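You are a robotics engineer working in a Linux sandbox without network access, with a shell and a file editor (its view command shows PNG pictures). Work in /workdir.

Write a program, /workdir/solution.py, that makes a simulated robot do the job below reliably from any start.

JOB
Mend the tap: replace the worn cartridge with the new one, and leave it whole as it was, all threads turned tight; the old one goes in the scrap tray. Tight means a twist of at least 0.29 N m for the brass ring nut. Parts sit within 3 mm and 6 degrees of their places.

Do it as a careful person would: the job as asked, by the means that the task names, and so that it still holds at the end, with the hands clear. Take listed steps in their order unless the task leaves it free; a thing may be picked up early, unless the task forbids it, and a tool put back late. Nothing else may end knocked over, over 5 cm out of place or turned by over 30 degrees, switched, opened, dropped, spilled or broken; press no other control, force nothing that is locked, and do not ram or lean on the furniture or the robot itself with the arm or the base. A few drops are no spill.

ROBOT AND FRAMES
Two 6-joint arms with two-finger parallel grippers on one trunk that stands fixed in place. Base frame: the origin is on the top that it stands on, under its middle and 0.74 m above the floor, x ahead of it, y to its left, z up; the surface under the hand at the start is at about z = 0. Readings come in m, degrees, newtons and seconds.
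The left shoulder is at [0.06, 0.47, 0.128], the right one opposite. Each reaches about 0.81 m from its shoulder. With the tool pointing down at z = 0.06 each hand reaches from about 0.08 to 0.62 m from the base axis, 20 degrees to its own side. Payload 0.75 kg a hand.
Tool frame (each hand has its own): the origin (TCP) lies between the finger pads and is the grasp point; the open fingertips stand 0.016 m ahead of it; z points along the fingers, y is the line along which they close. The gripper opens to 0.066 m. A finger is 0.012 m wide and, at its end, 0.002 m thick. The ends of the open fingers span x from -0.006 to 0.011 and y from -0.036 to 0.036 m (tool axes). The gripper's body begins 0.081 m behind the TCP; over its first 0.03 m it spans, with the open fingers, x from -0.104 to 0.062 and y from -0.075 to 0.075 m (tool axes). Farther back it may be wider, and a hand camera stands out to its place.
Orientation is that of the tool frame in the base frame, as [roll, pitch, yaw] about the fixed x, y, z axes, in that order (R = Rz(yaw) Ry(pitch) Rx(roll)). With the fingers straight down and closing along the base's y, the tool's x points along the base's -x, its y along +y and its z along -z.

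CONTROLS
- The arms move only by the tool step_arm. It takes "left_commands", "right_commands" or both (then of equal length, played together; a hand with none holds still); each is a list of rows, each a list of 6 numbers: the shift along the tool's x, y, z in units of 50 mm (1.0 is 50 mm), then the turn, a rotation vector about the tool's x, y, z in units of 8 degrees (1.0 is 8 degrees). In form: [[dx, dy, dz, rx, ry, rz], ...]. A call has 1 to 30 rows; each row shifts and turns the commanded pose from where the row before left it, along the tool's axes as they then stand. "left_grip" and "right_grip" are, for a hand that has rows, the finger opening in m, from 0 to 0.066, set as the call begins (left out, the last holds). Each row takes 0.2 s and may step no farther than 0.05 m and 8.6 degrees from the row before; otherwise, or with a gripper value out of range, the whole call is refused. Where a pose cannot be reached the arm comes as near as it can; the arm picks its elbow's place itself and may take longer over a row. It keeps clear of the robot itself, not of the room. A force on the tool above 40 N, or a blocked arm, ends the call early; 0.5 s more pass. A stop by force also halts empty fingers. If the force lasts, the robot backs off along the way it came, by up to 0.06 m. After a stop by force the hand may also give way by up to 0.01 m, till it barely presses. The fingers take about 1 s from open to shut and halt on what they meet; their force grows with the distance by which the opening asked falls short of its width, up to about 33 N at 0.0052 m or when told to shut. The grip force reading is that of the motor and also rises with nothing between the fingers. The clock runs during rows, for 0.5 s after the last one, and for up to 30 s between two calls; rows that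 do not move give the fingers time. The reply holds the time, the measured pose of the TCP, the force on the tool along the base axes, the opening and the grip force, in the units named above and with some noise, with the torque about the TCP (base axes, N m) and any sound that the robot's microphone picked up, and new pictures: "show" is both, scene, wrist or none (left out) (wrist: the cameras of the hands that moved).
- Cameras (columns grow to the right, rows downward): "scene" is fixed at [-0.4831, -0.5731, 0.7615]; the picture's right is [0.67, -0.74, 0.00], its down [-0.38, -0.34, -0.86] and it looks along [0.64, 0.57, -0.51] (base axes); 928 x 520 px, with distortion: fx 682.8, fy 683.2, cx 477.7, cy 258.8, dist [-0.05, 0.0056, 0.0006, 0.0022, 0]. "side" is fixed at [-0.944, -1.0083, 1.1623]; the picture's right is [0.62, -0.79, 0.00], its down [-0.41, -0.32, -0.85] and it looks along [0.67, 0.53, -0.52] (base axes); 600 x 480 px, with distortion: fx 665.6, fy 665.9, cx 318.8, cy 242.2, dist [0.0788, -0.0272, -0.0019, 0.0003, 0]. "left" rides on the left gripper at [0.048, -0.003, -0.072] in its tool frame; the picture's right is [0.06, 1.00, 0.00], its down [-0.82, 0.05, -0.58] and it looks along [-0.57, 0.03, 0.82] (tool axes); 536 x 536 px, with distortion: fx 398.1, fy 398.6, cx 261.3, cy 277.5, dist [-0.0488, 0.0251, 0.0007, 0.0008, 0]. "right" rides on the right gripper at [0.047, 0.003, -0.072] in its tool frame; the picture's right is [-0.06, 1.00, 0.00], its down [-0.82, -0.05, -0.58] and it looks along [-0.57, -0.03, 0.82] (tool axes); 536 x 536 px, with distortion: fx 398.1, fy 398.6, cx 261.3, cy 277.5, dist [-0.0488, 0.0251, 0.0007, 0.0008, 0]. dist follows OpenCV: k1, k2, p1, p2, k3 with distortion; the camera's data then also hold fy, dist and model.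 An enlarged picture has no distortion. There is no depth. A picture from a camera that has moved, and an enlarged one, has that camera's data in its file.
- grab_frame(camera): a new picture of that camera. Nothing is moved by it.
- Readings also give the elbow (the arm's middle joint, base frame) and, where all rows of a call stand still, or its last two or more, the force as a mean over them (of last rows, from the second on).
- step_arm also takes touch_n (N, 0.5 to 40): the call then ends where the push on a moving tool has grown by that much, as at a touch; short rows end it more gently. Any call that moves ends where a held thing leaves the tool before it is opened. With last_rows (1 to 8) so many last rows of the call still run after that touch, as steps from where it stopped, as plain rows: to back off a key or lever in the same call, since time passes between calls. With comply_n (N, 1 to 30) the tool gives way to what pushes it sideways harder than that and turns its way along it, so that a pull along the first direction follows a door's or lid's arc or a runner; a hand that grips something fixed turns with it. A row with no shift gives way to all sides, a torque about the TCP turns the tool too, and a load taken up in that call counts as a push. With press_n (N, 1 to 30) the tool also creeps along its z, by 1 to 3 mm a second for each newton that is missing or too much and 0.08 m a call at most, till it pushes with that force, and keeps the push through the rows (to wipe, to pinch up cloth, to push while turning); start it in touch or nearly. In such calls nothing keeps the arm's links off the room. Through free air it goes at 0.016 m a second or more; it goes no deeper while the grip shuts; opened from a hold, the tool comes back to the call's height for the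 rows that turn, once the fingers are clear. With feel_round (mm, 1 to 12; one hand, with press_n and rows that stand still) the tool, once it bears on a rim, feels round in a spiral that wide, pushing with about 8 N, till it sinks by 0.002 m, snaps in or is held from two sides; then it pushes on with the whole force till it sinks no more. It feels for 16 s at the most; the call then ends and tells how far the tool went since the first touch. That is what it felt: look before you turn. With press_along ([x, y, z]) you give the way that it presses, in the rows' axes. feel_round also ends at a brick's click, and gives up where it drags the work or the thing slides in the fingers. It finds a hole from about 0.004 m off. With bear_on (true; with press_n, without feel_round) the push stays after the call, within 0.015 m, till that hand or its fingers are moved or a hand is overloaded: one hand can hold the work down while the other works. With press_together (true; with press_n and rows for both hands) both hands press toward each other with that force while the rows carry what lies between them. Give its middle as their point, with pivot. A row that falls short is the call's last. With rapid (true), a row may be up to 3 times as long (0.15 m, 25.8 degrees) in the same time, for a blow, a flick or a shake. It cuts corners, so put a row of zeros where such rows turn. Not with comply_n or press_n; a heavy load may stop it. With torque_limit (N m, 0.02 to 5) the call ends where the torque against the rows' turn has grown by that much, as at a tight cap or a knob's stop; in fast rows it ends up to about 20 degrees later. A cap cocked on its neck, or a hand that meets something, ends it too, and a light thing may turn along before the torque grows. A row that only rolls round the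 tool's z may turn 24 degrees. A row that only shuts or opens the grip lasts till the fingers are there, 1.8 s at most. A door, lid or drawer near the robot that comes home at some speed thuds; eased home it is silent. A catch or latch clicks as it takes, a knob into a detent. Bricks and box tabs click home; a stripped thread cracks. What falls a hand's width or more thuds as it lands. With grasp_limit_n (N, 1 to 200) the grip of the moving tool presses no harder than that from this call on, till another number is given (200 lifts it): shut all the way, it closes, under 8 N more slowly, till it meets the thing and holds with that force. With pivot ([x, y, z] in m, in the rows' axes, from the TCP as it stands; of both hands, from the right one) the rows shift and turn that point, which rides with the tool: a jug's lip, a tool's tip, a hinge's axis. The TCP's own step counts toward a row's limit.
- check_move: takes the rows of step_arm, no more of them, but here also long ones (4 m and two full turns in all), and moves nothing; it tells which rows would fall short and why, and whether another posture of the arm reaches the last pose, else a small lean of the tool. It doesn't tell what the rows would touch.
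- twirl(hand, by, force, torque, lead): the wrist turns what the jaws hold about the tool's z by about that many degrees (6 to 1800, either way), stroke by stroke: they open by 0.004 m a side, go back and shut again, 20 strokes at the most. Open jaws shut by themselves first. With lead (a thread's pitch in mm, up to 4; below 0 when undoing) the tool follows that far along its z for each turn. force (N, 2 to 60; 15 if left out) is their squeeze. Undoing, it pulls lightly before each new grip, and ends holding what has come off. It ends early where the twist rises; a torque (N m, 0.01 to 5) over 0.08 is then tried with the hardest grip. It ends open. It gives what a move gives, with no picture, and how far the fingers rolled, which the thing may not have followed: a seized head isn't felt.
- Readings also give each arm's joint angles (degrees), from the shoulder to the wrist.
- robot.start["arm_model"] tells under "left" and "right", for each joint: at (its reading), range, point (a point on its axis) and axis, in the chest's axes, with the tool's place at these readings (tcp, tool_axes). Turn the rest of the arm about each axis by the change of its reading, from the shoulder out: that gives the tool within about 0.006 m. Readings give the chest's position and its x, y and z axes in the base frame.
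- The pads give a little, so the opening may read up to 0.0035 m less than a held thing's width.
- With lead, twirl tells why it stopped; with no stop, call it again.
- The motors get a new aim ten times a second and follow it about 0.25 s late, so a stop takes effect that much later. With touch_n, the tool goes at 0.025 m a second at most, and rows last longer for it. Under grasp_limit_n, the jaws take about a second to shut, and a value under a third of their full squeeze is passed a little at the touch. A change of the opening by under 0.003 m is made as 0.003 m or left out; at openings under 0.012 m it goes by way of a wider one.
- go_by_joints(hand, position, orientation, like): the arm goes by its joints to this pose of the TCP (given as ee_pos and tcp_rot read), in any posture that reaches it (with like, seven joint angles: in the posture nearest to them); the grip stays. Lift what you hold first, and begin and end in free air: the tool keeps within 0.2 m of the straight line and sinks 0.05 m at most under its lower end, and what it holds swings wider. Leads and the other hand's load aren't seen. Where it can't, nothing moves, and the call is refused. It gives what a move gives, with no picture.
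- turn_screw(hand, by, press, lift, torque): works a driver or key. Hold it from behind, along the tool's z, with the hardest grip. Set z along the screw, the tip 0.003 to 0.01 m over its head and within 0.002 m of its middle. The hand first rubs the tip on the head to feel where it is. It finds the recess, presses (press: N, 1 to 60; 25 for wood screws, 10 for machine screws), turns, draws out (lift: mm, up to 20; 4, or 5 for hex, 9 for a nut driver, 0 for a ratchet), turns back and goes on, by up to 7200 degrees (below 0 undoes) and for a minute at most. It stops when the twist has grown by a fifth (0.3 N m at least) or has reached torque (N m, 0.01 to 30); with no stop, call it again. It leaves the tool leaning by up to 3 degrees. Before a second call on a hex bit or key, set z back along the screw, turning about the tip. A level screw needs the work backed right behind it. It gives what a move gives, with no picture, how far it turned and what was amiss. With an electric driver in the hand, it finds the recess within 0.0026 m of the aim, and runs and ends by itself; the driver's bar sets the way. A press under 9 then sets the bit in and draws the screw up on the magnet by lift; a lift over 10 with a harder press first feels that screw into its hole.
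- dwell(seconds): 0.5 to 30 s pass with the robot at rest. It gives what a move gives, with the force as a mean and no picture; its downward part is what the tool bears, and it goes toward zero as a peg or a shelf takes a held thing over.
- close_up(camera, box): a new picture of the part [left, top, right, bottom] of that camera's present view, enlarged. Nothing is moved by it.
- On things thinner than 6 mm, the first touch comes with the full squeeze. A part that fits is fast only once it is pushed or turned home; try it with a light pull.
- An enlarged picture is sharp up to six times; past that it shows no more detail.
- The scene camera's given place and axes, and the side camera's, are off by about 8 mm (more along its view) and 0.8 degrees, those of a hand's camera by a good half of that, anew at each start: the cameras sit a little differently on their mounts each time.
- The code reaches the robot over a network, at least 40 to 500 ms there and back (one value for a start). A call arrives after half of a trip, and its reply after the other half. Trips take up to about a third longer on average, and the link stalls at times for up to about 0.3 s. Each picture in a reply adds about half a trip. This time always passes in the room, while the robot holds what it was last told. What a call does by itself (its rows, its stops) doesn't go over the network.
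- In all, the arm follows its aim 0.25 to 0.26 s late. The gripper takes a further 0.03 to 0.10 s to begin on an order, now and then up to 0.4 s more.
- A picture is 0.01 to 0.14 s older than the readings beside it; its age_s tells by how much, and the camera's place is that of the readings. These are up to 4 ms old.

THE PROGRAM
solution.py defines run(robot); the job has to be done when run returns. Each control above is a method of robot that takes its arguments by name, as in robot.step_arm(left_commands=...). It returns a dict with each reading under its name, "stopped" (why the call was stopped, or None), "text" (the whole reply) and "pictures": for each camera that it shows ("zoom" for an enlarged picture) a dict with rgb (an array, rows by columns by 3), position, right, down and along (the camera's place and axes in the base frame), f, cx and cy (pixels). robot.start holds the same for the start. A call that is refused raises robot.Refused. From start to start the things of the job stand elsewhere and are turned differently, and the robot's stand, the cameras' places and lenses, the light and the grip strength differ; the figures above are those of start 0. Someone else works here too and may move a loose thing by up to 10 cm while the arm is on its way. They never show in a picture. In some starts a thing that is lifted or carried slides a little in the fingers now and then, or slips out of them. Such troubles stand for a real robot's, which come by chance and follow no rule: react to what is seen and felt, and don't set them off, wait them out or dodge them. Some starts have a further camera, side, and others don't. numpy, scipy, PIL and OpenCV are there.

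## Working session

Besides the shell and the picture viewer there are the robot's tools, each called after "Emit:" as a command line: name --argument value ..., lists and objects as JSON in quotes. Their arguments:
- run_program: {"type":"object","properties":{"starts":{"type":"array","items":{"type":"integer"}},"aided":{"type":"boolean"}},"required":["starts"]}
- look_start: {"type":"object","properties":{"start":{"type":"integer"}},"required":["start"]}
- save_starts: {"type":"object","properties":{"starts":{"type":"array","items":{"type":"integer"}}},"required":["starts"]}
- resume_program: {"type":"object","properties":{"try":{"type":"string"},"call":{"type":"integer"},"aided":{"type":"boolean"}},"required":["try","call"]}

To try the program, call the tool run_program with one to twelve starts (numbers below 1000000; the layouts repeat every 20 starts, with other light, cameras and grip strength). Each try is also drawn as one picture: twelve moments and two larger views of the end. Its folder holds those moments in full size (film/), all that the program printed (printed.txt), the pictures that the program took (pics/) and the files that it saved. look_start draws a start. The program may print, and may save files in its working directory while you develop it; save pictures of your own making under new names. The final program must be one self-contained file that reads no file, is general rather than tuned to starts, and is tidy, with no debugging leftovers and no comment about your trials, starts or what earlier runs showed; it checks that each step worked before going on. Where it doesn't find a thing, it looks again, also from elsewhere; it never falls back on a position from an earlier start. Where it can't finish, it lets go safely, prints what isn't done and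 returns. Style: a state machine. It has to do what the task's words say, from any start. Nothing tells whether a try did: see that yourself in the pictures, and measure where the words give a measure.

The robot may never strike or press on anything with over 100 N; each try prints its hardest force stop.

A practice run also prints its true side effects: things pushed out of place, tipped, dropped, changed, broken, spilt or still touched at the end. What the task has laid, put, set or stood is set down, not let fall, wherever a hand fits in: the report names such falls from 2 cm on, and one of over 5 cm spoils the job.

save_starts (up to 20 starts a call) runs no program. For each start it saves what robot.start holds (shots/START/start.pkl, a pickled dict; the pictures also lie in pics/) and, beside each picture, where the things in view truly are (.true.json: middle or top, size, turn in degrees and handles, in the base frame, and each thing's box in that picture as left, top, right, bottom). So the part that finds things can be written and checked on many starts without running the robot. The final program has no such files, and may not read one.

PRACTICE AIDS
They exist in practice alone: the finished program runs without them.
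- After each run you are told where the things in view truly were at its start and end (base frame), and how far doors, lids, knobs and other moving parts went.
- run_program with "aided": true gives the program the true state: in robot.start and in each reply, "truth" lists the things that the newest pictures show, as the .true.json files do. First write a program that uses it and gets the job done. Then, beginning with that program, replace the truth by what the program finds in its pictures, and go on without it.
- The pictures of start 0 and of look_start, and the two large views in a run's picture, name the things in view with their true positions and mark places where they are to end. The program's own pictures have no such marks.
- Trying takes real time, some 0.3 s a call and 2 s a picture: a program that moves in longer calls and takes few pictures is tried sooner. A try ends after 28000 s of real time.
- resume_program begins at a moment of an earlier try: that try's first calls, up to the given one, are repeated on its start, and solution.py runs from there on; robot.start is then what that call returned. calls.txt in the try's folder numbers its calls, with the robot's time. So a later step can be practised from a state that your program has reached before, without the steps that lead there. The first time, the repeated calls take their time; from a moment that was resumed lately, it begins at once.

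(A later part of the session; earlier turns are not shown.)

```bash
cd /workdir; cat src/d_shapes.py
```

```text
# ---------------------------------------------------------------- shapes

YAWS = np.arange(24) * 15 * DEG


def drum(radius, bottom, top):
    """Corner points of a cylinder about z."""
    return np.array([radius * toward(yaw) + UP * z for yaw in YAWS[::2] for z in (bottom, top)])


def brick(low, high):
    return grid(*zip(low, high)).astype(float)


def glints(normals, points, eye, up):
    """Whether polished faces with these normals mirror the room rather than the table."""
    sight = unit(eye - points)
    facing = (normals * sight).sum(-1)
    return (facing > 0.05) & (2 * facing * (normals @ up) - sight @ up > -0.15)


class Turned:
    """A part that is round about its z axis, with the origin at its foot; sizes are given in mm.

    `solids` are the cylinders (radius, bottom, top) that it fills; `rims` are its circular outlines and `creases`
    the circles that also show against the part itself, both as (radius, height). It comes to rest at `tilts`
    (degrees about its x), and drops into these rests by itself when it is let go at one of the `tips`.
    """

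    def __init__(self, colour, solids, rims, creases, tilts=(0, 90, 180), tips=(6, 12, 96, 102)):
        self.colour = colour
        self.solids, self.rims, self.creases = (np.array(rows, float) / 1000 for rows in (solids, rims, creases))
        self.radius, self.height = self.solids[:, 0].max(), self.solids[:, 2].max()
        self.middle = UP * self.height / 2
        self.pieces = [drum(*solid) for solid in self.solids if solid[2] - solid[1] > 0.002]
        self.tilts, self.tips = tilts, tips

    @property
    def hull(self):
        return np.concatenate(self.pieces)

    def lowest(self, pose):
        return apply(pose, self.hull)[:, 2].min()

    def resting(self, axes):
        """Its pose with these axes on the table, the middle over the origin."""
        pose = frame(-axes @ self.middle, axes)
        return raised(pose, -self.lowest(pose))

    def rests(self):
        """Axes for the ways in which it comes to rest on the table."""
        return [turn([tilt * DEG, 0, 0]) for tilt in self.tilts]

    def strewn(self, turns, point):
        """Its poses on a surface at the point, with each of these axes and at all headings."""
        return [upright(point, yaw) @ self.resting(axes) for axes in turns for yaw in self.headings(axes)]

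    def releases(self):
        """The poses in which it may be let go, the most upright first."""
        return [self.resting(turn([side * tilt * DEG, 0, 0]))
                for tilt in sorted(self.tilts + self.tips) for side in ((1, -1) if tilt % 180 else (1,))]

    def spins(self, pose):
        """Whether it is the same to the hand from every heading."""
        return lean_of(pose) < 5 * DEG

    def aliases(self, pose):
        """The poses that are the same as this one, with x level."""
        if self.spins(pose):
            return pose @ nudges(yaw=YAWS)
        return [pose @ upright(0, np.arctan2(-pose[2, 0], pose[2, 1]))]

    def turns(self):
        """Axes for all the ways in which it may lie propped on something."""
        return [turn([roll * DEG, 0, 0]) for roll in range(0, 181, 10)]

    def headings(self, axes):
        """The yaws that cover how it may be turned when it lies with these axes."""
        return span(0 if self.spins(axes) else 176 * DEG, 8 * DEG / max(np.sin(lean_of(axes)), 0.2))

    def hides(self, points, eye, margin=0.0):
        return np.any([behind_cylinder(points, eye, radius + margin, bottom - margin, top + margin)
                       for radius, bottom, top in self.solids], axis=0)

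    def borders(self, eye, up):
        """The points of its rims that show against the background."""
        edges = sum((circle_edges(eye, radius, height, self.colour) for radius, height in self.rims), NO_EDGES)
        return self.skyline(edges, eye)

    def skyline(self, edges, eye):
        beyond = edges.points + 0.0005 * edges.normals
        return edges.only(~self.hides(beyond + unit(beyond - eye), eye))

    def outline(self, eye, up):
        """The edges that show from the eye; `up` is the way up in its own frame."""
        edges = sum((circle_edges(eye, *crease, ANY) for crease in self.creases), self.borders(eye, up))
        for radius, bottom, top in self.solids:
            if top - bottom > 0.012 and (self.colour != ANY or abs(up[2]) < 0.7):
                edges += self.skyline(flank_edges(eye, radius, bottom + 0.001, top - 0.001, self.colour), eye)
        return edges.only(~self.hides(edges.points, eye, -0.0004))

    def seen_in(self, base, pose):
        """Its outline at a pose, as a model whose own frame is `base`."""
        within = inverse(base) @ pose
        return lambda eye: self.outline(apply(inverse(within), eye), pose[2, :3]).moved(within)


class Polished(Turned):
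    """A chrome part, whose rims show where a face beside them glints."""

    def borders(self, eye, up):
        edges = sum((circle_edges(eye, radius, height, ANY) for radius, height in self.rims), NO_EDGES)
        ends = UP * np.sign(edges.points[:, 2:] - self.height / 2)
        sides = unit(edges.points * [1, 1, 0])
        return edges.only(glints(ends, edges.points, eye, up) | glints(sides, edges.points, eye, up))


class Lever(Polished):
    """A round hub with a flat handle toward -x."""

    HANDLE = frame([-0.0605, 0, 0.025], turn([0, 8 * DEG, 0]))
    HALF = np.array([0.0365, 0.0097, 0.0027])

    def __init__(self, *sizes):
        super().__init__(*sizes, tips=(28, 35, 42, 97, 104))
        self.middle = np.array([-0.025, 0, 0.017])
        self.pieces.append(apply(self.HANDLE, self.HALF * grid(span(1, 0.5), (-1, 1), (-1, 1))))

    def rests(self):
        sides = [turn([side * np.pi / 2, 0, 0]) @ turn(UP * side * 8.5 * DEG) for side in (1, -1)]
        return [np.eye(3), *sides, turn([0, 4 * DEG, 0]) @ turn([np.pi, 0, 0])]

    def turns(self):
        return [turn([0, pitch * DEG, 0]) @ turn([roll * DEG, 0, 0])
                for pitch in range(-24, 49, 12) for roll in range(0, 360, 20)]

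    def headings(self, axes):
        return span(176 * DEG, 8 * DEG)

    def spins(self, pose):
        return False

    def aliases(self, pose):
        return [pose]

    def borders(self, eye, up):
        hub = super().borders(eye, up)
        hub = hub.only((hub.points[:, 0] > -0.012) | (abs(hub.points[:, 1]) > 0.013) | (hub.points[:, 2] < 0.01))
        eye, up = apply(inverse(self.HANDLE), eye), up @ self.HANDLE[:3, :3]
        handle, (length, across, thick) = NO_EDGES, np.diag(self.HALF)
        for face, side in ((thick, across), (-thick, across), (across, thick), (-across, thick)):
            if glints(unit(face), face, eye, up):
                for edge in (side, -side):
                    handle += line_edges(eye, face + edge - 0.85 * length, face + edge + 0.85 * length, edge, 24, ANY)
                handle += line_edges(eye, face - length - 0.6 * side, face - length + 0.6 * side, -length, 4, ANY)
        return hub + handle.moved(self.HANDLE)


CARTRIDGE = [(17.5, 0, 36), (16.5, 36, 37), (12, 37, 56), (11, 56, 57), (4.8, 57, 75)]
SHAPES = {
    "worn cartridge": Turned(ANY, CARTRIDGE, [(17.4, 1), (17.4, 36), (11.8, 56)], [(4.8, 74)], (0, 90), (6, 12)),
    "new cartridge": Turned(BLUE, CARTRIDGE, [(17.4, 6), (17.4, 36), (11.8, 56)], [(4.8, 74)], (0, 90), (6, 12)),
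    "ring nut": Turned(YELLOW, [(24.2, 0, 20)], [(24.2, 0.5), (23.8, 19.5)], [(12.4, 20), (21, 0)]),
    "white ring": Turned(PALE, [(20.6, 0, 9)], [(20.6, 0.5), (20.6, 8.5)], [(13.5, 9), (13.5, 0)], (0, 90), (20, 40)),
    "dome": Polished(ANY, [(27.3, 0, 34), (25.4, 34, 36.6), (21.5, 36.6, 39)], [(21.5, 39), (25.5, 36.6), (27.2, 0)],
                     [(12.7, 39), (25.5, 0)]),
    "lever": Lever(ANY, [(23.8, 0, 24.5), (21, 24.5, 27)], [(21, 27), (23.6, 24.5), (23.6, 0)], [(8.2, 27), (7, 0)]),
    "button": Turned(RED, [(6.5, 0, 8), (10.8, 8, 15), (9.8, 15, 16)], [(10.8, 8.5), (10.8, 15), (6.4, 0.5)],
                     [(6.4, 0)], (0, 53, 90, 180)),
}
ROUGHNESS = 0.0004      # how far the parts' true outlines are from these shapes

PLATE = (0.055, 0.062, 0.018)
SPOUT = ((-0.128, -0.019, 0.04), (0, 0.019, 0.085))
COLLAR_TOP, BUTTON_TOP = 0.111, 0.1745
TRAY = (0.065, 0.055, 0.03)
TRAY_FLOOR = 0.004
LEAFLET = (0.0965, 0.21, 0.265)
LEAFLET_RIDGE = 0.028


def tap_outline(eye):
    """The whole tap's foot plate and button; its spout points toward -x."""
    plate = slab_edges(eye, PLATE, 0.006, PALE)
    hidden = behind_cylinder(plate.points, eye, 0.031, 0.02, 0.14) | behind_box(plate.points, eye, *SPOUT) \
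        | behind_cylinder(plate.points, eye, 0.026, 0.14, 0.168) \
        | behind_box(plate.points, eye, (-0.1, -0.015, 0.15), (0, 0.015, 0.177))
    rim = circle_edges(eye, 0.011, BUTTON_TOP, RED)
    return plate.only(~hidden) + rim.only(((eye - rim.points)[:, :2] * rim.points[:, :2]).sum(1) < 5e-5)


def tap_with_spout(eye):
    """The tap's outline with the sides of its spout, which tell how it is turned."""
    return sum((line_edges(eye, [-0.06, side * 0.015, 0.066], [-0.12, side * 0.015, 0.081], [0, side, 0], 24, PALE)
                for side in (-1, 1)), tap_outline(eye))


def tray_outline(eye):
    edges = slab_edges(eye, TRAY, 0.014, YELLOW)
    return edges.only(edges.kinds == YELLOW)


def leaflet_outline(eye):
    """The printed face of the standing leaflet, which looks toward -x."""
    depth, width, height = LEAFLET
    corners = np.array([[-depth, -width, 0], [-depth, width, 0], [LEAFLET_RIDGE, width, height],
                        [LEAFLET_RIDGE, -width, height]])
    return sum((line_edges(eye, 0.93 * a + 0.07 * b, 0.07 * a + 0.93 * b, a + b - 2 * corners.mean(0), 12, PALE)
                for a, b in zip(corners, np.roll(corners, -1, 0))), NO_EDGES)


# ---------------------------------------------------------------- finding things

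def tap_under(view, button, yaws, tilt):
    """Score and pose of a tap whose button shows where that point does, for a view that may be off by `tilt`."""
    eye, top = view.pose[:3, 3], frame(UP * BUTTON_TOP)
    centres = [upright(eye + (button - eye) * depth, yaw) @ inverse(top)
               for yaw in yaws for depth in 1 + span(tilt, 0.07)]
    tilts = span(tilt, 2 * DEG)
    _, pose = search(view, tap_with_spout, centres, top @ nudges(roll=tilts, pitch=tilts) @ inverse(top), 0.005)
    centres = [frame(unit(button - eye) * depth) @ pose for depth in span(0.012, 0.006)]
    tilts = span(2 * DEG, 0.7 * DEG)
    moves = top @ nudges(roll=tilts, pitch=tilts, yaw=span(6 * DEG, 2 * DEG)) @ inverse(top)
    return search(view, tap_with_spout, centres, moves, 0.002)


def find_leaflet(views):
    """The leaflet's pose that agrees best with all views, and its mean score in the best two."""
    def scores(poses, stride):
        return np.array([sweep(view, outline, poses, stride) for view in views])

    outline = leaflet_outline(np.array([-1.0, 0.0, 0.6]))
    poses = nudges(np.arange(-0.1, 0.8, 0.03), span(0.8, 0.03), yaw=span(100 * DEG, 10 * DEG))
    shifts = span(0.03, 0.0075)
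    around = nudges(shifts, shifts, yaw=span(9 * DEG, 1.5 * DEG))
    poses = np.concatenate([pose @ around for pose in poses[np.argsort(-scores(poses, 0.025).sum(0))[:8]]])
    fine = scores(poses, 0.012)
    best = fine.sum(0).argmax()
    return poses[best], np.sort(fine[:, best])[-2:].mean()


def find_part(view, shape, guess, doubt, tilt=0.7 * DEG, rise=0.002):
    """Share and pose of a part that lies about as guessed, within `doubt` sideways."""
    pose = level = frame(apply(guess, shape.middle))
    outline = shape.seen_in(level, guess)
    if doubt > 0.005:
        yaws = span(0 if shape.spins(guess) else 12 * DEG, 2 * DEG)
        _, pose = search(view, outline, level @ nudges(yaw=yaws), nudges(span(doubt, 0.002), span(doubt, 0.002)), 0.002)
    shifts = span(min(doubt, 0.003), 0.0005)
    _, pose = search(view, outline, [pose], nudges(shifts, shifts, span(2 * rise, 0.001)), 0.0006)
    spread = spread_of((0.003, 0.003, rise), (tilt, tilt, 3 * DEG))
    fit = Fit(view, outline, at_height(pose, level[2, 3]), spread, pose, roughness=ROUGHNESS)
    return fit.share, upright(fit.pose[:3, 3], yaw_of(fit.pose)) @ inverse(level) @ guess


def make_out(views, shape, guesses, doubt, depth, tilt):
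    """Share and pose of a part that lies like one of the guesses, within `doubt` sideways and `depth` in height.

    Each view proposes poses; those on which all views agree best are refined, by up to twice `tilt`, and fitted.
    """
    def best_of(views, pose, moves, stride):
        level = frame(apply(pose, shape.middle))
        outline, poses = shape.seen_in(level, pose), level @ moves
        scores = sum(sweep(view, outline(view.pose[:3, 3] - level[:3, 3]).sparse(), poses, stride, 0.6) for view in views)
        return scores.max(), poses[scores.argmax()] @ inverse(level) @ pose

    def leading(scored, count):
        return [pose for _, pose in sorted(scored, key=lambda each: -each[0])[:count]]

    stride, agreed, fitted = min(0.004, shape.radius / 4), [], []
    sideways, near = nudges(span(doubt, stride), span(doubt, stride)), span(stride, stride / 2)
    for view in views:
        for pose in leading((best_of([view], guess, sideways, stride) for guess in guesses), 16):
            sight = apply(pose, shape.middle) - view.pose[:3, 3]
            moves = [frame(sight * rise / sight[2]) @ nudges(near, near) for rise in span(depth, stride / 2)]
            agreed.append(best_of(views, pose, np.concatenate(moves), stride / 2))
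    near, tilts = span(0.0015, 0.0015), span(tilt, 4 * DEG)
    for pose in leading(agreed, 10):
        for _ in range(2):
            _, pose = best_of(views, pose, nudges(near, near, near, tilts, tilts, span(4 * DEG, 4 * DEG)), 0.0015)
        fitted.append((np.mean([find_part(view, shape, pose, 0.003, 2 * DEG, 0.001)[0] for view in views]), pose))
    return max(fitted, key=lambda each: each[0])


def find_held(view, shape, tool, taken):
    """Share and pose of a held part, and whether it has slid or turned between the pads from its pose `taken`."""
    pads, fitted = tool @ frame(PAD), []
    for reach, stride, swings in ((0.003, 0.0005, (0,)), (0.012, 0.001, span(28 * DEG, 4 * DEG))):
        shifts, slid = span(reach, stride), len(swings) > 1
        spread = spread_of((0.002, 0.0004, 0.002), np.array([0.3, 2 if slid else 1, 2]) * DEG)
        for swing in nudges(pitch=swings):
            outline = shape.seen_in(pads, pads @ swing @ inverse(pads) @ taken)
            _, start = search(view, outline, [pads], nudges(x=shifts, z=shifts), stride + 0.0001)
            fit = Fit(view, outline, start if slid else pads, spread, start, roughness=ROUGHNESS / 2)
            change = step_of(inverse(pads) @ fit.pose @ swing)
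            merit = fit.share - slid * (0.04 + 4 * norm(change[:3]) + 0.1 * norm(change[3:]))
            fitted.append((merit, fit.share, fit.pose @ swing @ inverse(pads) @ taken, slid))
    return max(fitted, key=lambda each: each[0])[1:]


def find_tray(view, guess, doubt):
    """Score and pose of the tray within `doubt` of the guess."""
    shifts = span(doubt, 0.008)
    centres = guess @ nudges(yaw=span(90 * DEG, 9 * DEG))
    _, pose = search(view, tray_outline, centres, nudges(shifts, shifts), 0.008, 0.55)
    shifts = span(0.008, 0.002)
    return search(view, tray_outline, [pose], nudges(shifts, shifts, yaw=span(9 * DEG, 3 * DEG)), 0.003, 0.55)
```

```bash
cd /workdir; cat src/e_survey.py src/f_room.py src/g_plan.py
```

```text
# ---------------------------------------------------------------- calibration on the tap

def carry_over(pose):
    """The matrix that turns a nudge of frame A into the nudge of a frame that sits at `pose` in A."""
    back = inverse(pose)
    axes, cross = back[:3, :3], np.cross(np.eye(3), back[:3, 3])
    return np.block([[axes, cross @ axes], [np.zeros((3, 3)), axes]])


class Survey:
    """Joint errors, camera mounts and the tap's place, solved together from all sights of the tap."""

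    SLACK = spread_of(0.0003, 0.08 * DEG)
    MOUNT_SPREAD = np.r_[[0.0003] * 3, [0.25 * DEG] * 3]
    SIZE = len(ARM_SPREAD) + 6

    def __init__(self, arms, tap):
        self.arms, self.sights = list(arms), []
        self.prior = np.r_[np.zeros(self.SIZE * len(self.arms)), tap[:2, 3], yaw_of(tap)]
        self.scale = np.r_[np.tile(np.r_[ARM_SPREAD, self.MOUNT_SPREAD], len(self.arms)), 0.03, 0.03, 10 * DEG]
        self.values = self.prior.copy()
        self.spread = np.diag(self.scale ** 2)

    @property
    def tap(self):
        return self.tap_for(self.values)

    @staticmethod
    def tap_for(values):
        return upright([values[-3], values[-2], 0], values[-1])

    def share(self, arm, values):
        first = self.SIZE * self.arms.index(arm)
        return values[first:first + self.SIZE]

    def mount_for(self, arm, values):
        return raised(nudge(self.share(arm, values)[-6:]), TIP) @ raised(arm.found_mount, -TIP)

    def seen_from(self, arm, q, weight, values):
        tool = arm.chain.pose(q + Arm.bend(self.share(arm, values), weight))
        return inverse(tool @ self.mount_for(arm, values)) @ self.tap_for(values)

    def slack(self, arm, seen):
        over = carry_over(arm.mount @ seen)
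        return over @ self.SLACK @ over.T

    def doubt(self, arm):
        """The covariance of where the arm's camera should see the tap now."""
        weight = arm.chain.weight(arm.q)
        seen = self.seen_from(arm, arm.q, weight, self.values)
        rates = jacobian(lambda v: step_of(inverse(seen) @ self.seen_from(arm, arm.q, weight, v)),
                         self.values, self.scale * 1e-3)
        return rates @ self.spread @ rates.T + self.slack(arm, seen)

    def add(self, arm, view, fit):
        seen = inverse(view.pose) @ fit.pose
        doubt = np.linalg.inv(fit.knowledge + np.linalg.inv(spread_of(0.1, 1.0))) + self.slack(arm, seen)
        self.sights.append((arm, arm.q, arm.chain.weight(arm.q), inverse(seen),
                            np.linalg.cholesky(np.linalg.inv(doubt)).T))

        def misses(values):
            return np.concatenate([(values - self.prior) / self.scale] + [
                whiten @ step_of(back @ self.seen_from(who, q, weight, values))
                for who, q, weight, back, whiten in self.sights])

        solution = least_squares(misses, self.values, x_scale=self.scale, loss="soft_l1", f_scale=2.0, max_nfev=8)
        self.values = solution.x
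        self.spread = np.linalg.inv(solution.jac.T @ solution.jac)
        for each in self.arms:
            if each.found_mount is not None:
                each.errors, each.mount = self.share(each, self.values)[:-6], self.mount_for(each, self.values)


# ---------------------------------------------------------------- the room: obstacles, free places and ways

SAFE_HEIGHT = 0.32


class Solid:
    """A convex obstacle with these corner points; for a hand it reaches down to the table."""

    def __init__(self, pose, points, margin=0.0):
        self.points = apply(pose, points)
        hull = ConvexHull(np.r_[self.points, self.points * [1, 1, 0] - 0.05 * UP])
        self.planes = np.unique(hull.equations.round(5), axis=0) - [0, 0, 0, margin]

    def distances(self, points):
        return (points @ self.planes[:, :3].T + self.planes[:, 3]).max(-1)


def hand_points(opening):
    """Points on the fingers, their rail, the camera's bracket and the wrist, in the tool frame."""
    fingers = [(x, side * (opening / 2 + y), TIP - 0.076 * s) for s in np.linspace(0, 1, 7) for side in (-1, 1)
               for x in (-0.003 - 0.028 * s, 0.0094 + 0.015 * s) for y in (0.008 * s, 0.002 + 0.034 * s)]
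    return np.r_[fingers, grid(span(0.035, 0.035), span(0.078, 0.02), (-0.075, -0.13)),
                 grid(np.linspace(-0.115, 0.065, 10), span(0.03, 0.03), (-0.068, -0.15)),
                 grid((0.04, 0.065), span(0.03, 0.03), (-0.058,)), grid((-0.04, 0.04), (-0.04, 0.04), (-0.2,))]


def clears_table(tool, opening):
    """Whether fingertips, body and camera stay off the table, by more the farther they are from the tips."""
    points = np.r_[hand_points(opening)[:56], grid((-0.104, 0.062), (-0.075, 0.075), (-0.081,)), [[0.065, 0, -0.058]]]
    return (apply(tool, points)[:, 2] > 0.001 + 0.07 * (TIP - points[:, 2])).all()


def round_about(position, pose):
    """The pose, which is given for the origin, at that position and at all headings."""
    return [upright(position, yaw) @ pose for yaw in YAWS]


def vantages(arm, point, distance, back, rolls=(0, -45, 45, -90, 90)):
    """Tool poses from which the camera sees the point; the hand leans where the point is far."""
    return [hand_down(point, arm.chain.bearing(point), lean * DEG) @ upright(0, -roll * DEG) @ frame([back, 0, -distance])
            for lean in (0, 10, 20, 30, 40, 50) for roll in rolls]


class Room:
    """What stands on the table, where the table is bare, and how a hand gets about."""

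    CELL = 0.01

    def __init__(self, arms):
        pole = frame(UP * 0.07, turn([0, -19 * DEG, 0]))
        self.solids = {"robot": [Solid(frame(), drum(0.058, 0, 0.045)), Solid(frame(), drum(0.046, 0, 0.095)),
                                 Solid(pole, drum(0.029, 0, 0.6))]}
        for arm in arms:
            base = at_height(frame(arm.chain.shoulder), 0)
            self.solids["robot"] += [Solid(base, drum(0.118, 0, 0.02)), Solid(base, drum(0.077, 0, 0.17)),
                                     Solid(base, brick((-0.22, -0.06, 0), (0, 0.06, 0.06)))]
        self.cells = grid(np.arange(-0.3, 0.7, self.CELL), span(0.8, self.CELL), (0.0,))
        self.free = np.zeros(len(self.cells))
        self.charted = False

    def set_tap(self, tap):
        pieces = (brick(-np.array(PLATE) * [1, 1, 0], PLATE), brick(*SPOUT), drum(0.029, 0, COLLAR_TOP))
        self.solids["tap"] = [Solid(tap, piece) for piece in pieces]

    def set_leaflet(self, pose):
        depth, width, height = LEAFLET
        corners = np.r_[grid((-depth, depth), (-width, width), (0,)), grid((LEAFLET_RIDGE,), (-width, width), (height,))]
        self.solids["leaflet"] = [Solid(pose, corners, 0.012)]

    def set_tray(self, pose):
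        x, y, z = TRAY
        pieces = [brick((-x, -y, 0), (x, y, TRAY_FLOOR))]
        for side in (-1, 1):
            pieces += [brick((-x, side * y, 0), (x, side * (y - 0.008), z)),
                       brick((side * x, -y, 0), (side * (x - 0.008), y, z))]
        self.solids["tray"] = [Solid(pose, piece) for piece in pieces]

    def set_part(self, part):
        self.solids[part.name] = [Solid(part.pose, piece) for piece in part.shape.pieces]

    def chart(self, views, tap):
        """Note how far round each cell the table is seen to be bare: of the colour that it has round the tap."""
        bare = np.zeros(len(self.cells), bool)
        near = self.cells[abs(np.linalg.norm(self.cells - tap[:3, 3], axis=1) - 0.15) < 0.06]
        for view in views:
            pixels = view.pixels(self.cells)[:, None]
            bare |= (view.shows(pixels) & (view.sample(view.against(near)[0].astype(np.float32), pixels) > 0.5))[:, 0]
        image = bare.reshape(len(np.unique(self.cells[:, 0])), -1).astype(np.uint8)
        self.free = cv2.distanceTransform(image, cv2.DIST_L2, 5).ravel() * self.CELL
        self.charted = True

    def rule_out(self, point):
        self.free = np.minimum(self.free, np.linalg.norm(self.cells - point * [1, 1, 0], axis=1) - 0.03)

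    def strays(self, view, shape):
        """Points where the view shows something of the shape's size that is not one of the known things."""
        for solids in self.solids.values():
            for solid in solids:
                view.hide(solid.points, 0.005)
        return view.blobs(view.against(self.cells[self.free > 0.01])[1], 0.7 * shape.radius, 2 * shape.radius)

    def distances(self, points, skip=()):
        """How far each point is from the nearest obstacle."""
        return np.min([solid.distances(points) for name, solids in self.solids.items() if name not in skip
                       for solid in solids], axis=0)

    def clearances(self, arm, tools, opening, load=NO_POINTS, skip=()):
        """The room left round hand, forearm and load at each tool pose."""
        points = np.r_[hand_points(opening), load]
        return self.distances(np.array([np.r_[apply(tool, points), arm.chain.forearm(tool)] for tool in tools]),
                              skip).min(1)

    def ranked(self, arm, tools, opening, load=NO_POINTS, skip=(), need=0.008, back=0.05):
        """Those of the tool poses that the arm gets to from `back` behind them, the roomiest and plainest first."""
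        tools = [tool for tool in tools if max(map(arm.chain.stretch, (raised(tool, back), backed(tool, back)))) < 0.97]
        if tools:
            gaps = np.minimum(self.clearances(arm, tools, opening, load, skip),
                              self.clearances(arm, [backed(tool, back) for tool in tools], opening, NO_POINTS, skip))
            costs = [0.004 * abs(arm.chain.roll(tool)) + 0.04 * lean_of(tool) for tool in tools] - np.minimum(gaps, 0.03)
            yield from (tools[i] for i in np.argsort(costs)
                        if gaps[i] > need and arm.reaches(tools[i]) and arm.reaches(backed(tools[i], back)))

    def best(self, *args, **options):
        return next(self.ranked(*args, **options), None)

    def places(self, radius, cost, skip=()):
        """Bare places for a part of that radius, a little apart and the cheapest first."""
        cells = self.cells[self.free > radius + 0.012]
        cells = cells[self.distances(cells, skip) > radius + 0.028]
        cells = cells[np.argsort([cost(cell) for cell in cells])]
        while len(cells):
            yield cells[0]
            cells = cells[np.linalg.norm(cells - cells[0], axis=1) > 0.019]

    def travel(self, arm, target, opening=None):
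        """Take the hand to the target: up, across and down, as low as is clear."""
        start, load = arm.pose, arm.load
        opening = None if len(load) else opening
        width = max(arm.width, opening or 0)
        need = min(0.02, self.clearances(arm, [start, target], width, load).min() - 0.002)
        level = max(start[2, 3], target[2, 3])
        if not self.charted and apart(start, target) > 0.15:
            level = max(level, SAFE_HEIGHT)
        heights = np.arange(level, 0.38, 0.02)
        if self.charted:
            heights = np.r_[heights, np.arange(level, min(start[2, 3], target[2, 3]), -0.03)]
        for height in heights:
            route = [arm.chain.drawn_in(at_height(end, height)) for end in (start, target)] + [target]
            course = arm.chain.course([start] + route, 0.015)
            lowest = [apply(tool, np.r_[load, [UP * TIP]])[:, 2].min() for tool in [start] + course]
            if min(lowest) > min(0.015, lowest[0] - 0.002) and self.clearances(arm, course, width, load).min() > need:
                arm.move(*route, stride=0.02 if len(load) else 0.03, grip=opening)
                return
        raise Trouble(f"no clear way for the {arm.hand} hand")


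# ---------------------------------------------------------------- parts, and how to move them

class Grip(NamedTuple):
    """The tool's pose in a part's frame, and what the gripper then reads."""

    pose: np.ndarray
    width: float

    @property
    def opening(self):
        return min(OPEN, self.width + 0.022)


def grips_at(base, leans, width):
    """Grips that close along the y of a frame and come down its z at these leans, with the camera on either side."""
    return [Grip(base @ hand_down(0, heading, lean * DEG) @ frame(-PAD), width)
            for lean in sorted(leans, key=abs) for heading in (0, np.pi)]


def grips_round(waist, width):
    return grips_at(upright(UP * waist, np.pi / 2), range(-174, 181, 6), width)


def lever_grips(width):
    """Across the hub from above, along the hub from below, and by the handle's flats from either side."""
    grips = grips_at(frame(UP * 0.011), range(-24, 25, 12), width)
    grips += grips_at(upright(UP * 0.008, np.pi / 2), range(126, 235, 6), width)
    for side in (1, -1):
        grips += grips_at(Lever.HANDLE @ frame([0.017, 0, 0], turn([side * np.pi / 2, 0, 0])), (0,), 0.005)
    return grips


class Part:
    """A loose part of the tap; heights are those of its foot, or from its foot."""

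    def __init__(self, name, seat, bite, grasp, width, grips, prod=None, ledge=None):
        self.name, self.shape = name, SHAPES[name]
        self.seat = seat        # where it belongs on the tap
        self.bite = bite        # how far above its seat it begins to resist
        self.grasp = grasp      # where the TCP takes it from straight above
        self.straight = Grip(hand_down(UP * grasp, np.pi), width)
        self.grips = [self.straight] + grips
        self.prod = prod        # the opening with which the fingertips press on its top
        self.ledge = ledge or self.shape.height     # the height of the top on which they press
        self.yaw = 0.0          # how it is turned on the tap
        self.pose = None        # where it lies, or last lay
        self.grip = None        # how it is held, as last seen
        self.taken = None       # how it is held, as it was taken or last slid

    def load(self, grip):
        return apply(inverse(grip.pose), self.shape.hull)

    def hover(self, grip):
        """How far behind that grip the fingertips are clear of it."""
        return max(TIP + 0.014 - self.load(grip)[:, 2].min(), 0.025)

    def tools(self, pose, grip):
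        return [alias @ grip.pose for alias in self.shape.aliases(pose)]


def stage(pose):
    """How many regrasps a part is from standing: 0 upright, 1 on its side, 2 upside down."""
    return int(tilt_of(pose) > 45 * DEG) + int(tilt_of(pose) > 120 * DEG)


class Planner:
    """Chooses how a part is taken and set down, so that each move brings it nearer to the tap or the tray."""

    def __init__(self, room, part, arms, tap, tray=None):
        self.room, self.part, self.arms, self.tap, self.tray = room, part, arms, tap, tray
        self.releases = part.shape.releases()
        self.stages = [next((stage(pose) for pose in self.releases if clears_table(pose @ grip.pose, grip.opening)), 2)
                       for grip in part.grips]
        self.last_legs = [(arms[0], part.straight)]
        if tray is not None:
            legs = ((arm, grip) for grip in part.grips[:27] for arm in arms if self.into_tray(arm, grip) is not None)
            self.last_legs = list(islice(legs, 3))

    def take_at(self, arm, pose, grip, need, back=0.05):
        """The best tool pose with which the arm has that grip on the part at that pose, or None."""
        tools, ground = self.part.tools(pose, grip), self.part.shape.lowest(pose)
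        if not clears_table(raised(tools[0], -ground if ground < 0.015 else 0.0), grip.opening):
            return None
        return self.room.best(arm, tools, grip.opening, skip=(self.part.name,), need=need, back=back)

    def settings(self, arm, grip, release, point, need):
        """The tool poses with which the arm sets the part down at the point, the best first."""
        return self.room.ranked(arm, round_about(point, release @ grip.pose), grip.opening, self.part.load(grip),
                                (self.part.name,), need)

    def into_tray(self, arm, grip):
        """The tool pose that stands the part in the tray, or None."""
        release = raised(self.releases[0], TRAY_FLOOR + 0.006)
        return next(self.settings(arm, grip, release, self.tray[:3, 3], 0.005), None)

    def leads_on(self, pose):
        """Whether the part, let go at that pose, can be taken a step further."""
        if stage(pose):
            legs = [(arm, grip) for grip, reached in zip(self.part.grips, self.stages) if reached < stage(pose)
                    for arm in self.arms]
        else:
            legs, pose = self.last_legs, upright(pose[:3, 3] * [1, 1, 0], yaw_of(pose))
        return any(self.take_at(arm, pose, grip, 0.018, 0.07) is not None for arm, grip in legs)

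    def place(self, arm, grip, releases, onward=True):
        """The tool pose that sets the part on the table in the first of these poses that will do, or None."""
        shape = self.part.shape
        shoulders = [each.chain.shoulder for each in [arm] + [other for other, _ in self.last_legs[:1]]]

        def cost(point):
            reach = max(norm((point - shoulder)[:2]) for shoulder in shoulders)
            return norm(point - self.tap[:3, 3]) + 0.8 * max(reach, 0.26) + 3 * max(reach - 0.48, 0)

        radius = shape.radius + norm(shape.middle[:2]) + 0.004
        points = list(islice(self.room.places(radius, cost, (self.part.name,)), 90))
        for release in (pose for pose in releases if clears_table(pose @ grip.pose, grip.opening)):
            for point in points:
                for tool in islice(self.settings(arm, grip, release, point, 0.025), 1 if shape.spins(release) else 12):
                    if not onward or self.leads_on(tool @ inverse(grip.pose)):
                        return tool
        return None

    def way(self, due):
        """Arm, grip and tool pose that take the part from where it lies; if it is `due`, to its goal if may be."""
        pose = self.part.pose
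        for need in (0.008, 0.001):
            for arm, grip in self.last_legs if due and tilt_of(pose) < 5 * DEG else ():
                tool = self.take_at(arm, pose, grip, need)
                if tool is not None:
                    return arm, grip, tool
            ways = [(arm, grip, self.take_at(arm, pose, grip, need)) for grip in self.part.grips for arm in self.arms]
            for release in (each for each in self.releases if stage(each) <= stage(pose)):
                def strain(way):
                    arm, grip, tool = way
                    return max(lean_of(tool), lean_of(release @ grip.pose)) + 0.2 * (arm is not self.arms[0]) \
                        + 0.3 * max(-tool[2, 0], 0)

                fit = [way for way in ways if way[2] is not None and clears_table(release @ way[1].pose, way[1].opening)]
                for arm, grip, tool in sorted(fit, key=strain)[:3]:
                    if self.place(arm, grip, [release]) is not None:
                        return arm, grip, tool
        raise Trouble(f"the hands cannot get at the {self.part.name}")
```

```bash
cd /workdir; cat src/h_scout.py src/z_dev.py
```

```text
# ---------------------------------------------------------------- looking for things

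ANY_ROLL = (0, -45, 45, -90, 90)
SEEN, SURE = 0.35, 0.5      # the shares of a part's outline that confirm it where it is expected, and elsewhere


class Scout:
    """Both arms in their room, and the searches that they make with their cameras."""

    def __init__(self, robot):
        self.robot = robot
        self.arms = [Arm(robot, hand) for hand in ("left", "right")]
        self.room = Room(self.arms)
        self.arm = None         # the one at work
        self.sights = []        # the pictures of the last look round, with arm and joint angles
        self.survey = self.tray = None

    @property
    def tap(self):
        return self.survey.tap

    @staticmethod
    def lookout(arm, swing):
        """A pose high over the arm's own side, swung toward the table's middle."""
        bearing = -np.sign(arm.chain.shoulder[1]) * swing * DEG
        return at_height(hand_down(arm.chain.shoulder + 0.24 * toward(bearing), bearing), SAFE_HEIGHT + 0.01)

    def park(self, arm):
        home = self.lookout(arm, 0)
        if norm(arm.pose[:3, 3] - home[:3, 3]) > 0.04:
            self.room.travel(arm, home)

    def use(self, arm):
        """Make this the arm at work, with the other one out of its way."""
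        for other in self.arms:
            if other is not arm:
                self.park(other)
        self.arm = arm
        return arm

    def nearest(self, point):
        return min(self.arms, key=lambda arm: norm(arm.chain.shoulder - point))

    def in_reach(self, point):
        return 0.11 < norm((self.nearest(point).chain.shoulder - point)[:2]) < 0.7

    def watcher(self, point):
        """Set an arm to look at a point: the one at work if it is near enough or has its hand full."""
        near = norm((self.arm.chain.shoulder - point)[:2]) < 0.58
        self.use(self.arm if near or len(self.arm.load) else self.nearest(point))

    def look_at(self, point, distance, back, rolls=ANY_ROLL):
        """A picture of the point by the arm at work, or None if it has no way to see it."""
        arm = self.arm
        tool = self.room.best(arm, vantages(arm, point, distance, back, rolls), OPEN, arm.load, need=0.02, back=0)
        if tool is None:
            return None
        self.room.travel(arm, tool, OPEN)
        view = arm.look()
        view.hide(apply(arm.pose, arm.load))
        return view

    def look_around(self, point):
        """Pictures of the point from up to three sides."""
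        self.watcher(point)
        views = [self.look_at(point, 0.15, 0.05, rolls) for rolls in ((80, 60, 105), (0, 20, -20), (-80, -60, -105))]
        views = [view for view in views if view]
        if len(views) < 2:
            views.append(self.look_at(point, 0.25, 0.05))
        return [view for view in views if view]

    def sweep_table(self):
        for arm in self.arms:
            self.park(arm)
        self.sights = [(View(self.robot.grab_frame(camera=name)["pictures"][name]), None, None)
                       for name in ("scene", "side") if name in self.robot.start["pictures"]]
        for arm in self.arms:
            for swing in (0, 30, 60, 90):
                self.room.travel(arm, self.lookout(arm, swing), OPEN)
                self.sights.append((arm.look(), arm, arm.q))
            self.park(arm)

    def views(self, fixed=True):
        """The pictures of the last look round, placed by the calibration as it now stands."""
        for view, arm, q in self.sights:
            if arm:
                view.pose = arm.pose_at(q) @ arm.mount
        return [view for view, arm, _ in self.sights if arm or fixed]

    def glimpses(self, spots, fixed=True):
        """Places within reach at which `spots(view)` finds something in the last look round, the likeliest first."""
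        points = [point * [1, 1, 0] for view in self.views(fixed)[::-1] for point in spots(view) if self.in_reach(point)]
        places = []
        for point in sorted(points, key=lambda point: -sum(norm(point - other) < 0.05 for other in points)):
            if all(norm(point - place) > 0.08 for place in places):
                places.append(point)
        return places

    def tiles(self):
        """Places that cover the table round the arms."""
        points = grid((0.25, 0.08, 0.42, -0.08, 0.58), (0, 0.18, -0.18, 0.36, -0.36, 0.54, -0.54), (0.0,))
        return [point for point in points if self.in_reach(point) and self.room.distances(point + UP * 0.2) > 0]

    @staticmethod
    def trays(view):
        return view.blobs(view.coloured(YELLOW), 0.015, 0.11)

    def seek_tray(self):
        """Look for the tray where it last was, then where its colour shows in a new look round, then all over."""
        def leads():
            if self.tray is not None:
                yield from ((self.tray[:3, 3], rolls) for rolls in ((0, -45, 45), (90, 60), (-90, -60)))
            self.sweep_table()
            yield from ((point, ANY_ROLL) for point in self.glimpses(self.trays)[:4] + self.tiles())

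        for point, rolls in leads():
            self.watcher(point)
            view = self.look_at(point, 0.25, 0.02, rolls)
            if view:
                score, tray = find_tray(view, upright(point), 0.12)
                if score > 0.55:
                    self.tray = tray
                    self.room.set_tray(tray)
                    return
        raise Trouble("the scrap tray is not found")

    def strays_near(self, point, shape):
        """The places round a point where something unknown of the shape's size lies, the nearest first."""
        self.watcher(point)
        view = self.look_at(point, 0.24, 0.04)
        spots = [spot * [1, 1, 0] for spot in (self.room.strays(view, shape) if view else [])]
        return sorted((spot for spot in spots if norm(spot - point) < 0.17 and self.in_reach(spot)),
                      key=lambda spot: norm(spot - point))[:3]

    def leads(self, part):
        """Where a part may be, as (point, poses there, doubt, depth, tilt), the likeliest first.

        These are: round its last place, wherever a new look round shows something, on the tap, in the tray, on the
        tap's plate, and at last all over the table.
        """
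        shape, tried = part.shape, []
        doubt = 0.018 + norm(shape.middle[:2])

        def on_table(points):
            for point in points:
                for spot in self.strays_near(point, shape):
                    if all(norm(spot - other) > 0.02 for other in tried):
                        tried.append(spot)
                        yield spot + UP * 0.015, shape.strewn(shape.rests(), spot), doubt, 0.014, 0

        if part.pose is not None:
            yield from on_table([apply(part.pose, shape.middle) * [1, 1, 0]])
        self.sweep_table()
        yield from on_table(self.glimpses(lambda view: self.room.strays(view, shape), fixed=False)[:5])
        top = self.tap[:3, 3] + UP * (part.seat + shape.height / 2 + 0.012)
        perches = shape.strewn([axes for axes in shape.turns() if tilt_of(axes) < 52 * DEG], 0)
        perches = [frame(top - apply(pose, UP * shape.height / 2)) @ pose for pose in perches]
        yield top, perches, 0.02, 0.02, 4 * DEG
        for base, floor in ((self.tray, TRAY_FLOOR), (self.tap, PLATE[2]), (self.tap, part.seat + 0.007)):
            point = base[:3, 3] + UP * floor
            yield point, shape.strewn(shape.rests(), point), 0.025 if floor > 0.05 else 0.07, 0.02, 0
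        yield from on_table(self.tiles())
        for spot in tried[:3]:
            yield spot + UP * 0.02, shape.strewn(shape.turns(), spot + UP * 0.005), doubt + 0.01, 0.016, 4 * DEG

    def seek(self, part):
        """Find a part, wherever and however it lies; returns its pose."""
        self.room.solids.pop(part.name, None)
        best = (0.0, None)
        for point, *guesses in self.leads(part):
            views = self.look_around(point)
            if views:
                best = max(best, make_out(views, part.shape, *guesses), key=lambda each: each[0])
            if best[0] > SURE:
                break
        if best[0] < SEEN:
            raise Trouble(f"the {part.name} is not found")
        return best[1]



# DEV
import pickle, traceback, time as _time
np.set_printoptions(precision=1, suppress=True, linewidth=220)
LOG=open('log.txt','w',buffering=1)
def log(*a): print(*a,file=LOG)
DEV=dict(t=0,truth={},pic=0,M=None,recs=[],n=0)
def _wrap(cls,name,after=None,before=None):
    f=getattr(cls,name)
    def g(self,*a,**k):
        if before: before(self,*a,**k)
        r=f(self,*a,**k)
        if after: after(self,r,*a,**k)
        return r
    setattr(cls,name,g)
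def rel(P):
    M=DEV['M']; P=inverse(M.tap)@P if M.survey else P
    return '%s tilt%s hd%.0f'%(P[:3,3]*1e3,P[:2,2]/DEG,heading_of(P)/DEG if P[2,2]<0 else yaw_of(P)/DEG)
def held(s):
    p=DEV['M'].part
    return 'held '+rel(s.pose@inverse(p.grip.pose)) if p is not None and p.grip is not None else ''
def _read(s,r,reply):
    DEV['t']=reply['time']; s.last=reply
    if reply.get('truth'): DEV['truth']={t['name']:t for t in reply['truth'] if 'centre' in t}
    x=[l for l in reply['text'].split('\n') if not l.startswith(('left','right','chest','time','stops so'))]
    if reply['stopped'] or x: log('    ! t%.0f'%reply['time'],reply['stopped'],x)
_wrap(Arm,'read',_read)
TN={'worn cartridge':'worn cartridge','new cartridge':'new cartridge','ring nut':'brass ring nut','white ring':'white','dome':'chrome dome','lever':'tap lever','button':'red index button'}
def tru(part):
    if part is None: return ''
    return [(t['centre'],t['foot_top_z'][0],t['yaw'],t['tilt']) for n,t in DEV['truth'].items() if TN[part.name] in n]
def _look(s,v):
    DEV['pic']+=1; DEV['view']=v; v.n=DEV['pic']
    p=DEV['frame']['pictures'][s.hand]; M=DEV['M']
    if DEV['frame'].get('truth'): DEV['truth']={t['name']:t for t in DEV['frame']['truth'] if 'centre' in t}
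    DEV['recs'].append(dict(n=v.n,t=DEV['t'],state=DEV.get('state'),part=M.part and M.part.name,hand=s.hand,pics={'p':dict({k:x for k,x in p.items() if k!='rgb'},png=cv2.imencode('.png',p['rgb'][:,:,::-1])[1])},tool=s.pose,mount=s.mount,width=s.width,tap=M.survey and M.tap,truth=DEV['frame'].get('truth'),grip=M.part and M.part.grip and M.part.grip.pose,taken=M.part and M.part.taken and M.part.taken.pose,pose=M.part and M.part.pose,q=s.q))
_wrap(Arm,'look',_look)
def _fit(s,r,view,outline,expected,*a,**k):
    if not hasattr(view,'n') or DEV.get('quiet'): return
    DEV['recs'][view.n-1].setdefault('fits',[]).append((s.pose,s.share))
    log('    fit#%d %.2f d%s at'%(view.n,s.share,step_of(inverse(expected)@s.pose)*[1e3,1e3,1e3,57,57,57]),rel(s.pose),tru(DEV['M'].part))
_wrap(Fit,'__init__',_fit)
def _move(s,r,*a,**k):
    if k.get('force') is not None: log('      step',rel(s.pose),'load %.1f F %.1f w%.1f'%(k['force'],s.force,s.width*1e3))
_wrap(Arm,'move',_move)
_wrap(Arm,'push',lambda s,r,t,*a,**k:log('    push to %.1f'%(t[2,3]*1e3),a,'left %.1f'%(r*1e3),rel(s.pose),'F %.1f'%s.force,held(s)))
_wrap(Arm,'settle',lambda s,r,t,*a,**k:log('    settle',rel(s.pose),'miss',(s.pose-t)[:3,3]*1e3))
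_wrap(Arm,'grip',lambda s,r,o:log('    grip %.0f -> %.1f'%(o*1e3,s.width*1e3),s.last[s.hand+'_gripper_force']))
_wrap(Arm,'spin',lambda s,r,a,*x,**k:log('    spin %.1f'%(a/DEG),r,'T %.2f'%s.twist,rel(s.pose)))
_wrap(Room,'travel',lambda s,r,arm,t,*a,**k:log('    travel',arm.hand,rel(arm.pose),'t%.0f'%DEV['t']))
def _fn(name,fmt):
    f=globals()[name]
    def g(*a,**k):
        r=f(*a,**k); log('    '+name,fmt(r)); return r
    globals()[name]=g
_fn('find_leaflet',lambda r:(r[0][:2,3]*1e3,round(yaw_of(r[0])/DEG-90),round(r[1],2)))
_fn('find_tray',lambda r:(round(r[0],2),r[1][:2,3]*1e3,round(yaw_of(r[1])/DEG)))
_fn('tap_under',lambda r:(round(r[0],2),r[1][:2,3]*1e3,round(yaw_of(r[1])/DEG)))
_fn('find_mount',lambda r:None if r is None else r[:3,3]*1e3)
_wrap(Arm,'forget_aim',before=lambda s:log('    FORGET',(s.aim-s.neutral(s.q))/DEG,s.q/DEG))
_wrap(Mender,'sight_tap',lambda s,r,*a:log('  sight',s.arm.hand,a,'%.1f'%(r*1e3),s.tap[:2,3]*1e3,'%.1f'%(yaw_of(s.tap)/DEG)))
def _state(name):
    def before(s,*a):
        DEV['state']=name
        if name!='plan': log('== %s %s t%.0f cpu%.0f'%(name,s.part.name if s.part else '',DEV['t'],_time.process_time()))
    _wrap(Mender,name,before=before)
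for _n in 'look_round find_tap calibrate take_stock plan take_off unscrew pick_up lay_down put_on press_home screw_on tighten find recover finish give_up'.split(): _state(_n)
_print=print
def print(*a): _print(*a); log('TROUBLE',*a,'t%.0f'%DEV['t'])
def _quiet(name,after):
    f=globals()[name]
    def g(*a,**k):
        q=DEV.get('quiet'); DEV['quiet']=True; t=_time.process_time()
        try: r=f(*a,**k)
        finally: DEV['quiet']=q
        if not q: after(r,_time.process_time()-t,*a)
        return r
    globals()[name]=g
def _name(shape): return next(n for n,s in SHAPES.items() if s is shape)
def _note(view,shape,r): DEV['recs'][view.n-1].update(part=_name(shape)); DEV['recs'][view.n-1].setdefault('fits',[]).append((r[1],r[0]))
def _d(a,b): return '%s %s'%((b-a)[:3,3]*1e3,turn_of(b[:3,:3]@a[:3,:3].T)/DEG)
_quiet('find_part',lambda r,t,view,shape,guess,*a:(_note(view,shape,r),log('    part#%d %.2f d'%(view.n,r[0]),_d(guess,r[1]),'at',rel(r[1]),'tilt %.0f'%(tilt_of(r[1])/DEG),tru(DEV['M'].part))))
_quiet('find_held',lambda r,t,view,shape,tool,taken:(_note(view,shape,r),log('    held#%d %.2f %s d'%(view.n,r[0],'SLID' if r[2] else ''),_d(inverse(tool)@taken,inverse(tool)@r[1]),'tilt %.0f'%(tilt_of(r[1])/DEG),tru(DEV['M'].part))))
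_quiet('make_out',lambda r,t,views,shape,g,*a:([_note(v,shape,r) for v in views],log('  MADE OUT',[v.n for v in views],len(g),'%.2f'%r[0],apply(r[1],shape.middle)*1e3,'tilt %.0f cpu %.0f'%(tilt_of(r[1])/DEG,t),[x for n,x in ((n,(t['centre'],t['tilt'])) for n,t in DEV['truth'].items()) if TN[_name(shape)] in n])))
_wrap(Room,'strays',lambda s,r,v,sh:log('    strays#%s'%getattr(v,'n',''),[p[:2]*1e3 for p in r]))
def _lean(t): return 'lean %.0f (x%+.2f y%+.2f)'%(lean_of(t)/DEG,t[2,0],t[2,1])
_wrap(Planner,'way',lambda s,r,**k:log('  WAY',r[0].hand,'grip',next(i for i,g in enumerate(s.part.grips) if g is r[1]),_lean(r[2]),'from tilt %.0f'%(tilt_of(s.part.pose)/DEG),'cpu%.0f'%_time.process_time()))
_wrap(Mender,'place_for',lambda s,r:log('  PLACE',s.arm.hand,r[:3,3]*1e3,_lean(r),'tilt %.0f'%(tilt_of(r@inverse(s.part.grip.pose))/DEG),'cpu%.0f'%_time.process_time()))
_wrap(Mender,'take_stock',lambda s,r:log('  lever yaw %.1f'%(s.lever.yaw/DEG),'errors',[a.errors/DEG for a in s.arms]))
class _Robot:
    def __init__(s,r): s.r=r
    def __getattr__(s,n): return getattr(s.r,n)
    def grab_frame(s,**k): DEV['frame']=s.r.grab_frame(**k); return DEV['frame']
def run(robot):
    robot=_Robot(robot)
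    M=DEV['M']=Mender.__new__(Mender); M.survey=None
    try:
        M.__init__(robot); M.run()
    except Exception:
        log(traceback.format_exc()); _print('CRASH',traceback.format_exc()[-150:])
    pickle.dump(DEV['recs'],open('rec.pkl','wb'))
    pickle.dump(dict(cells=M.room.cells,free=M.room.free,solids={n:[x.points for x in s] for n,s in M.room.solids.items()}),open('room.pkl','wb'))
```

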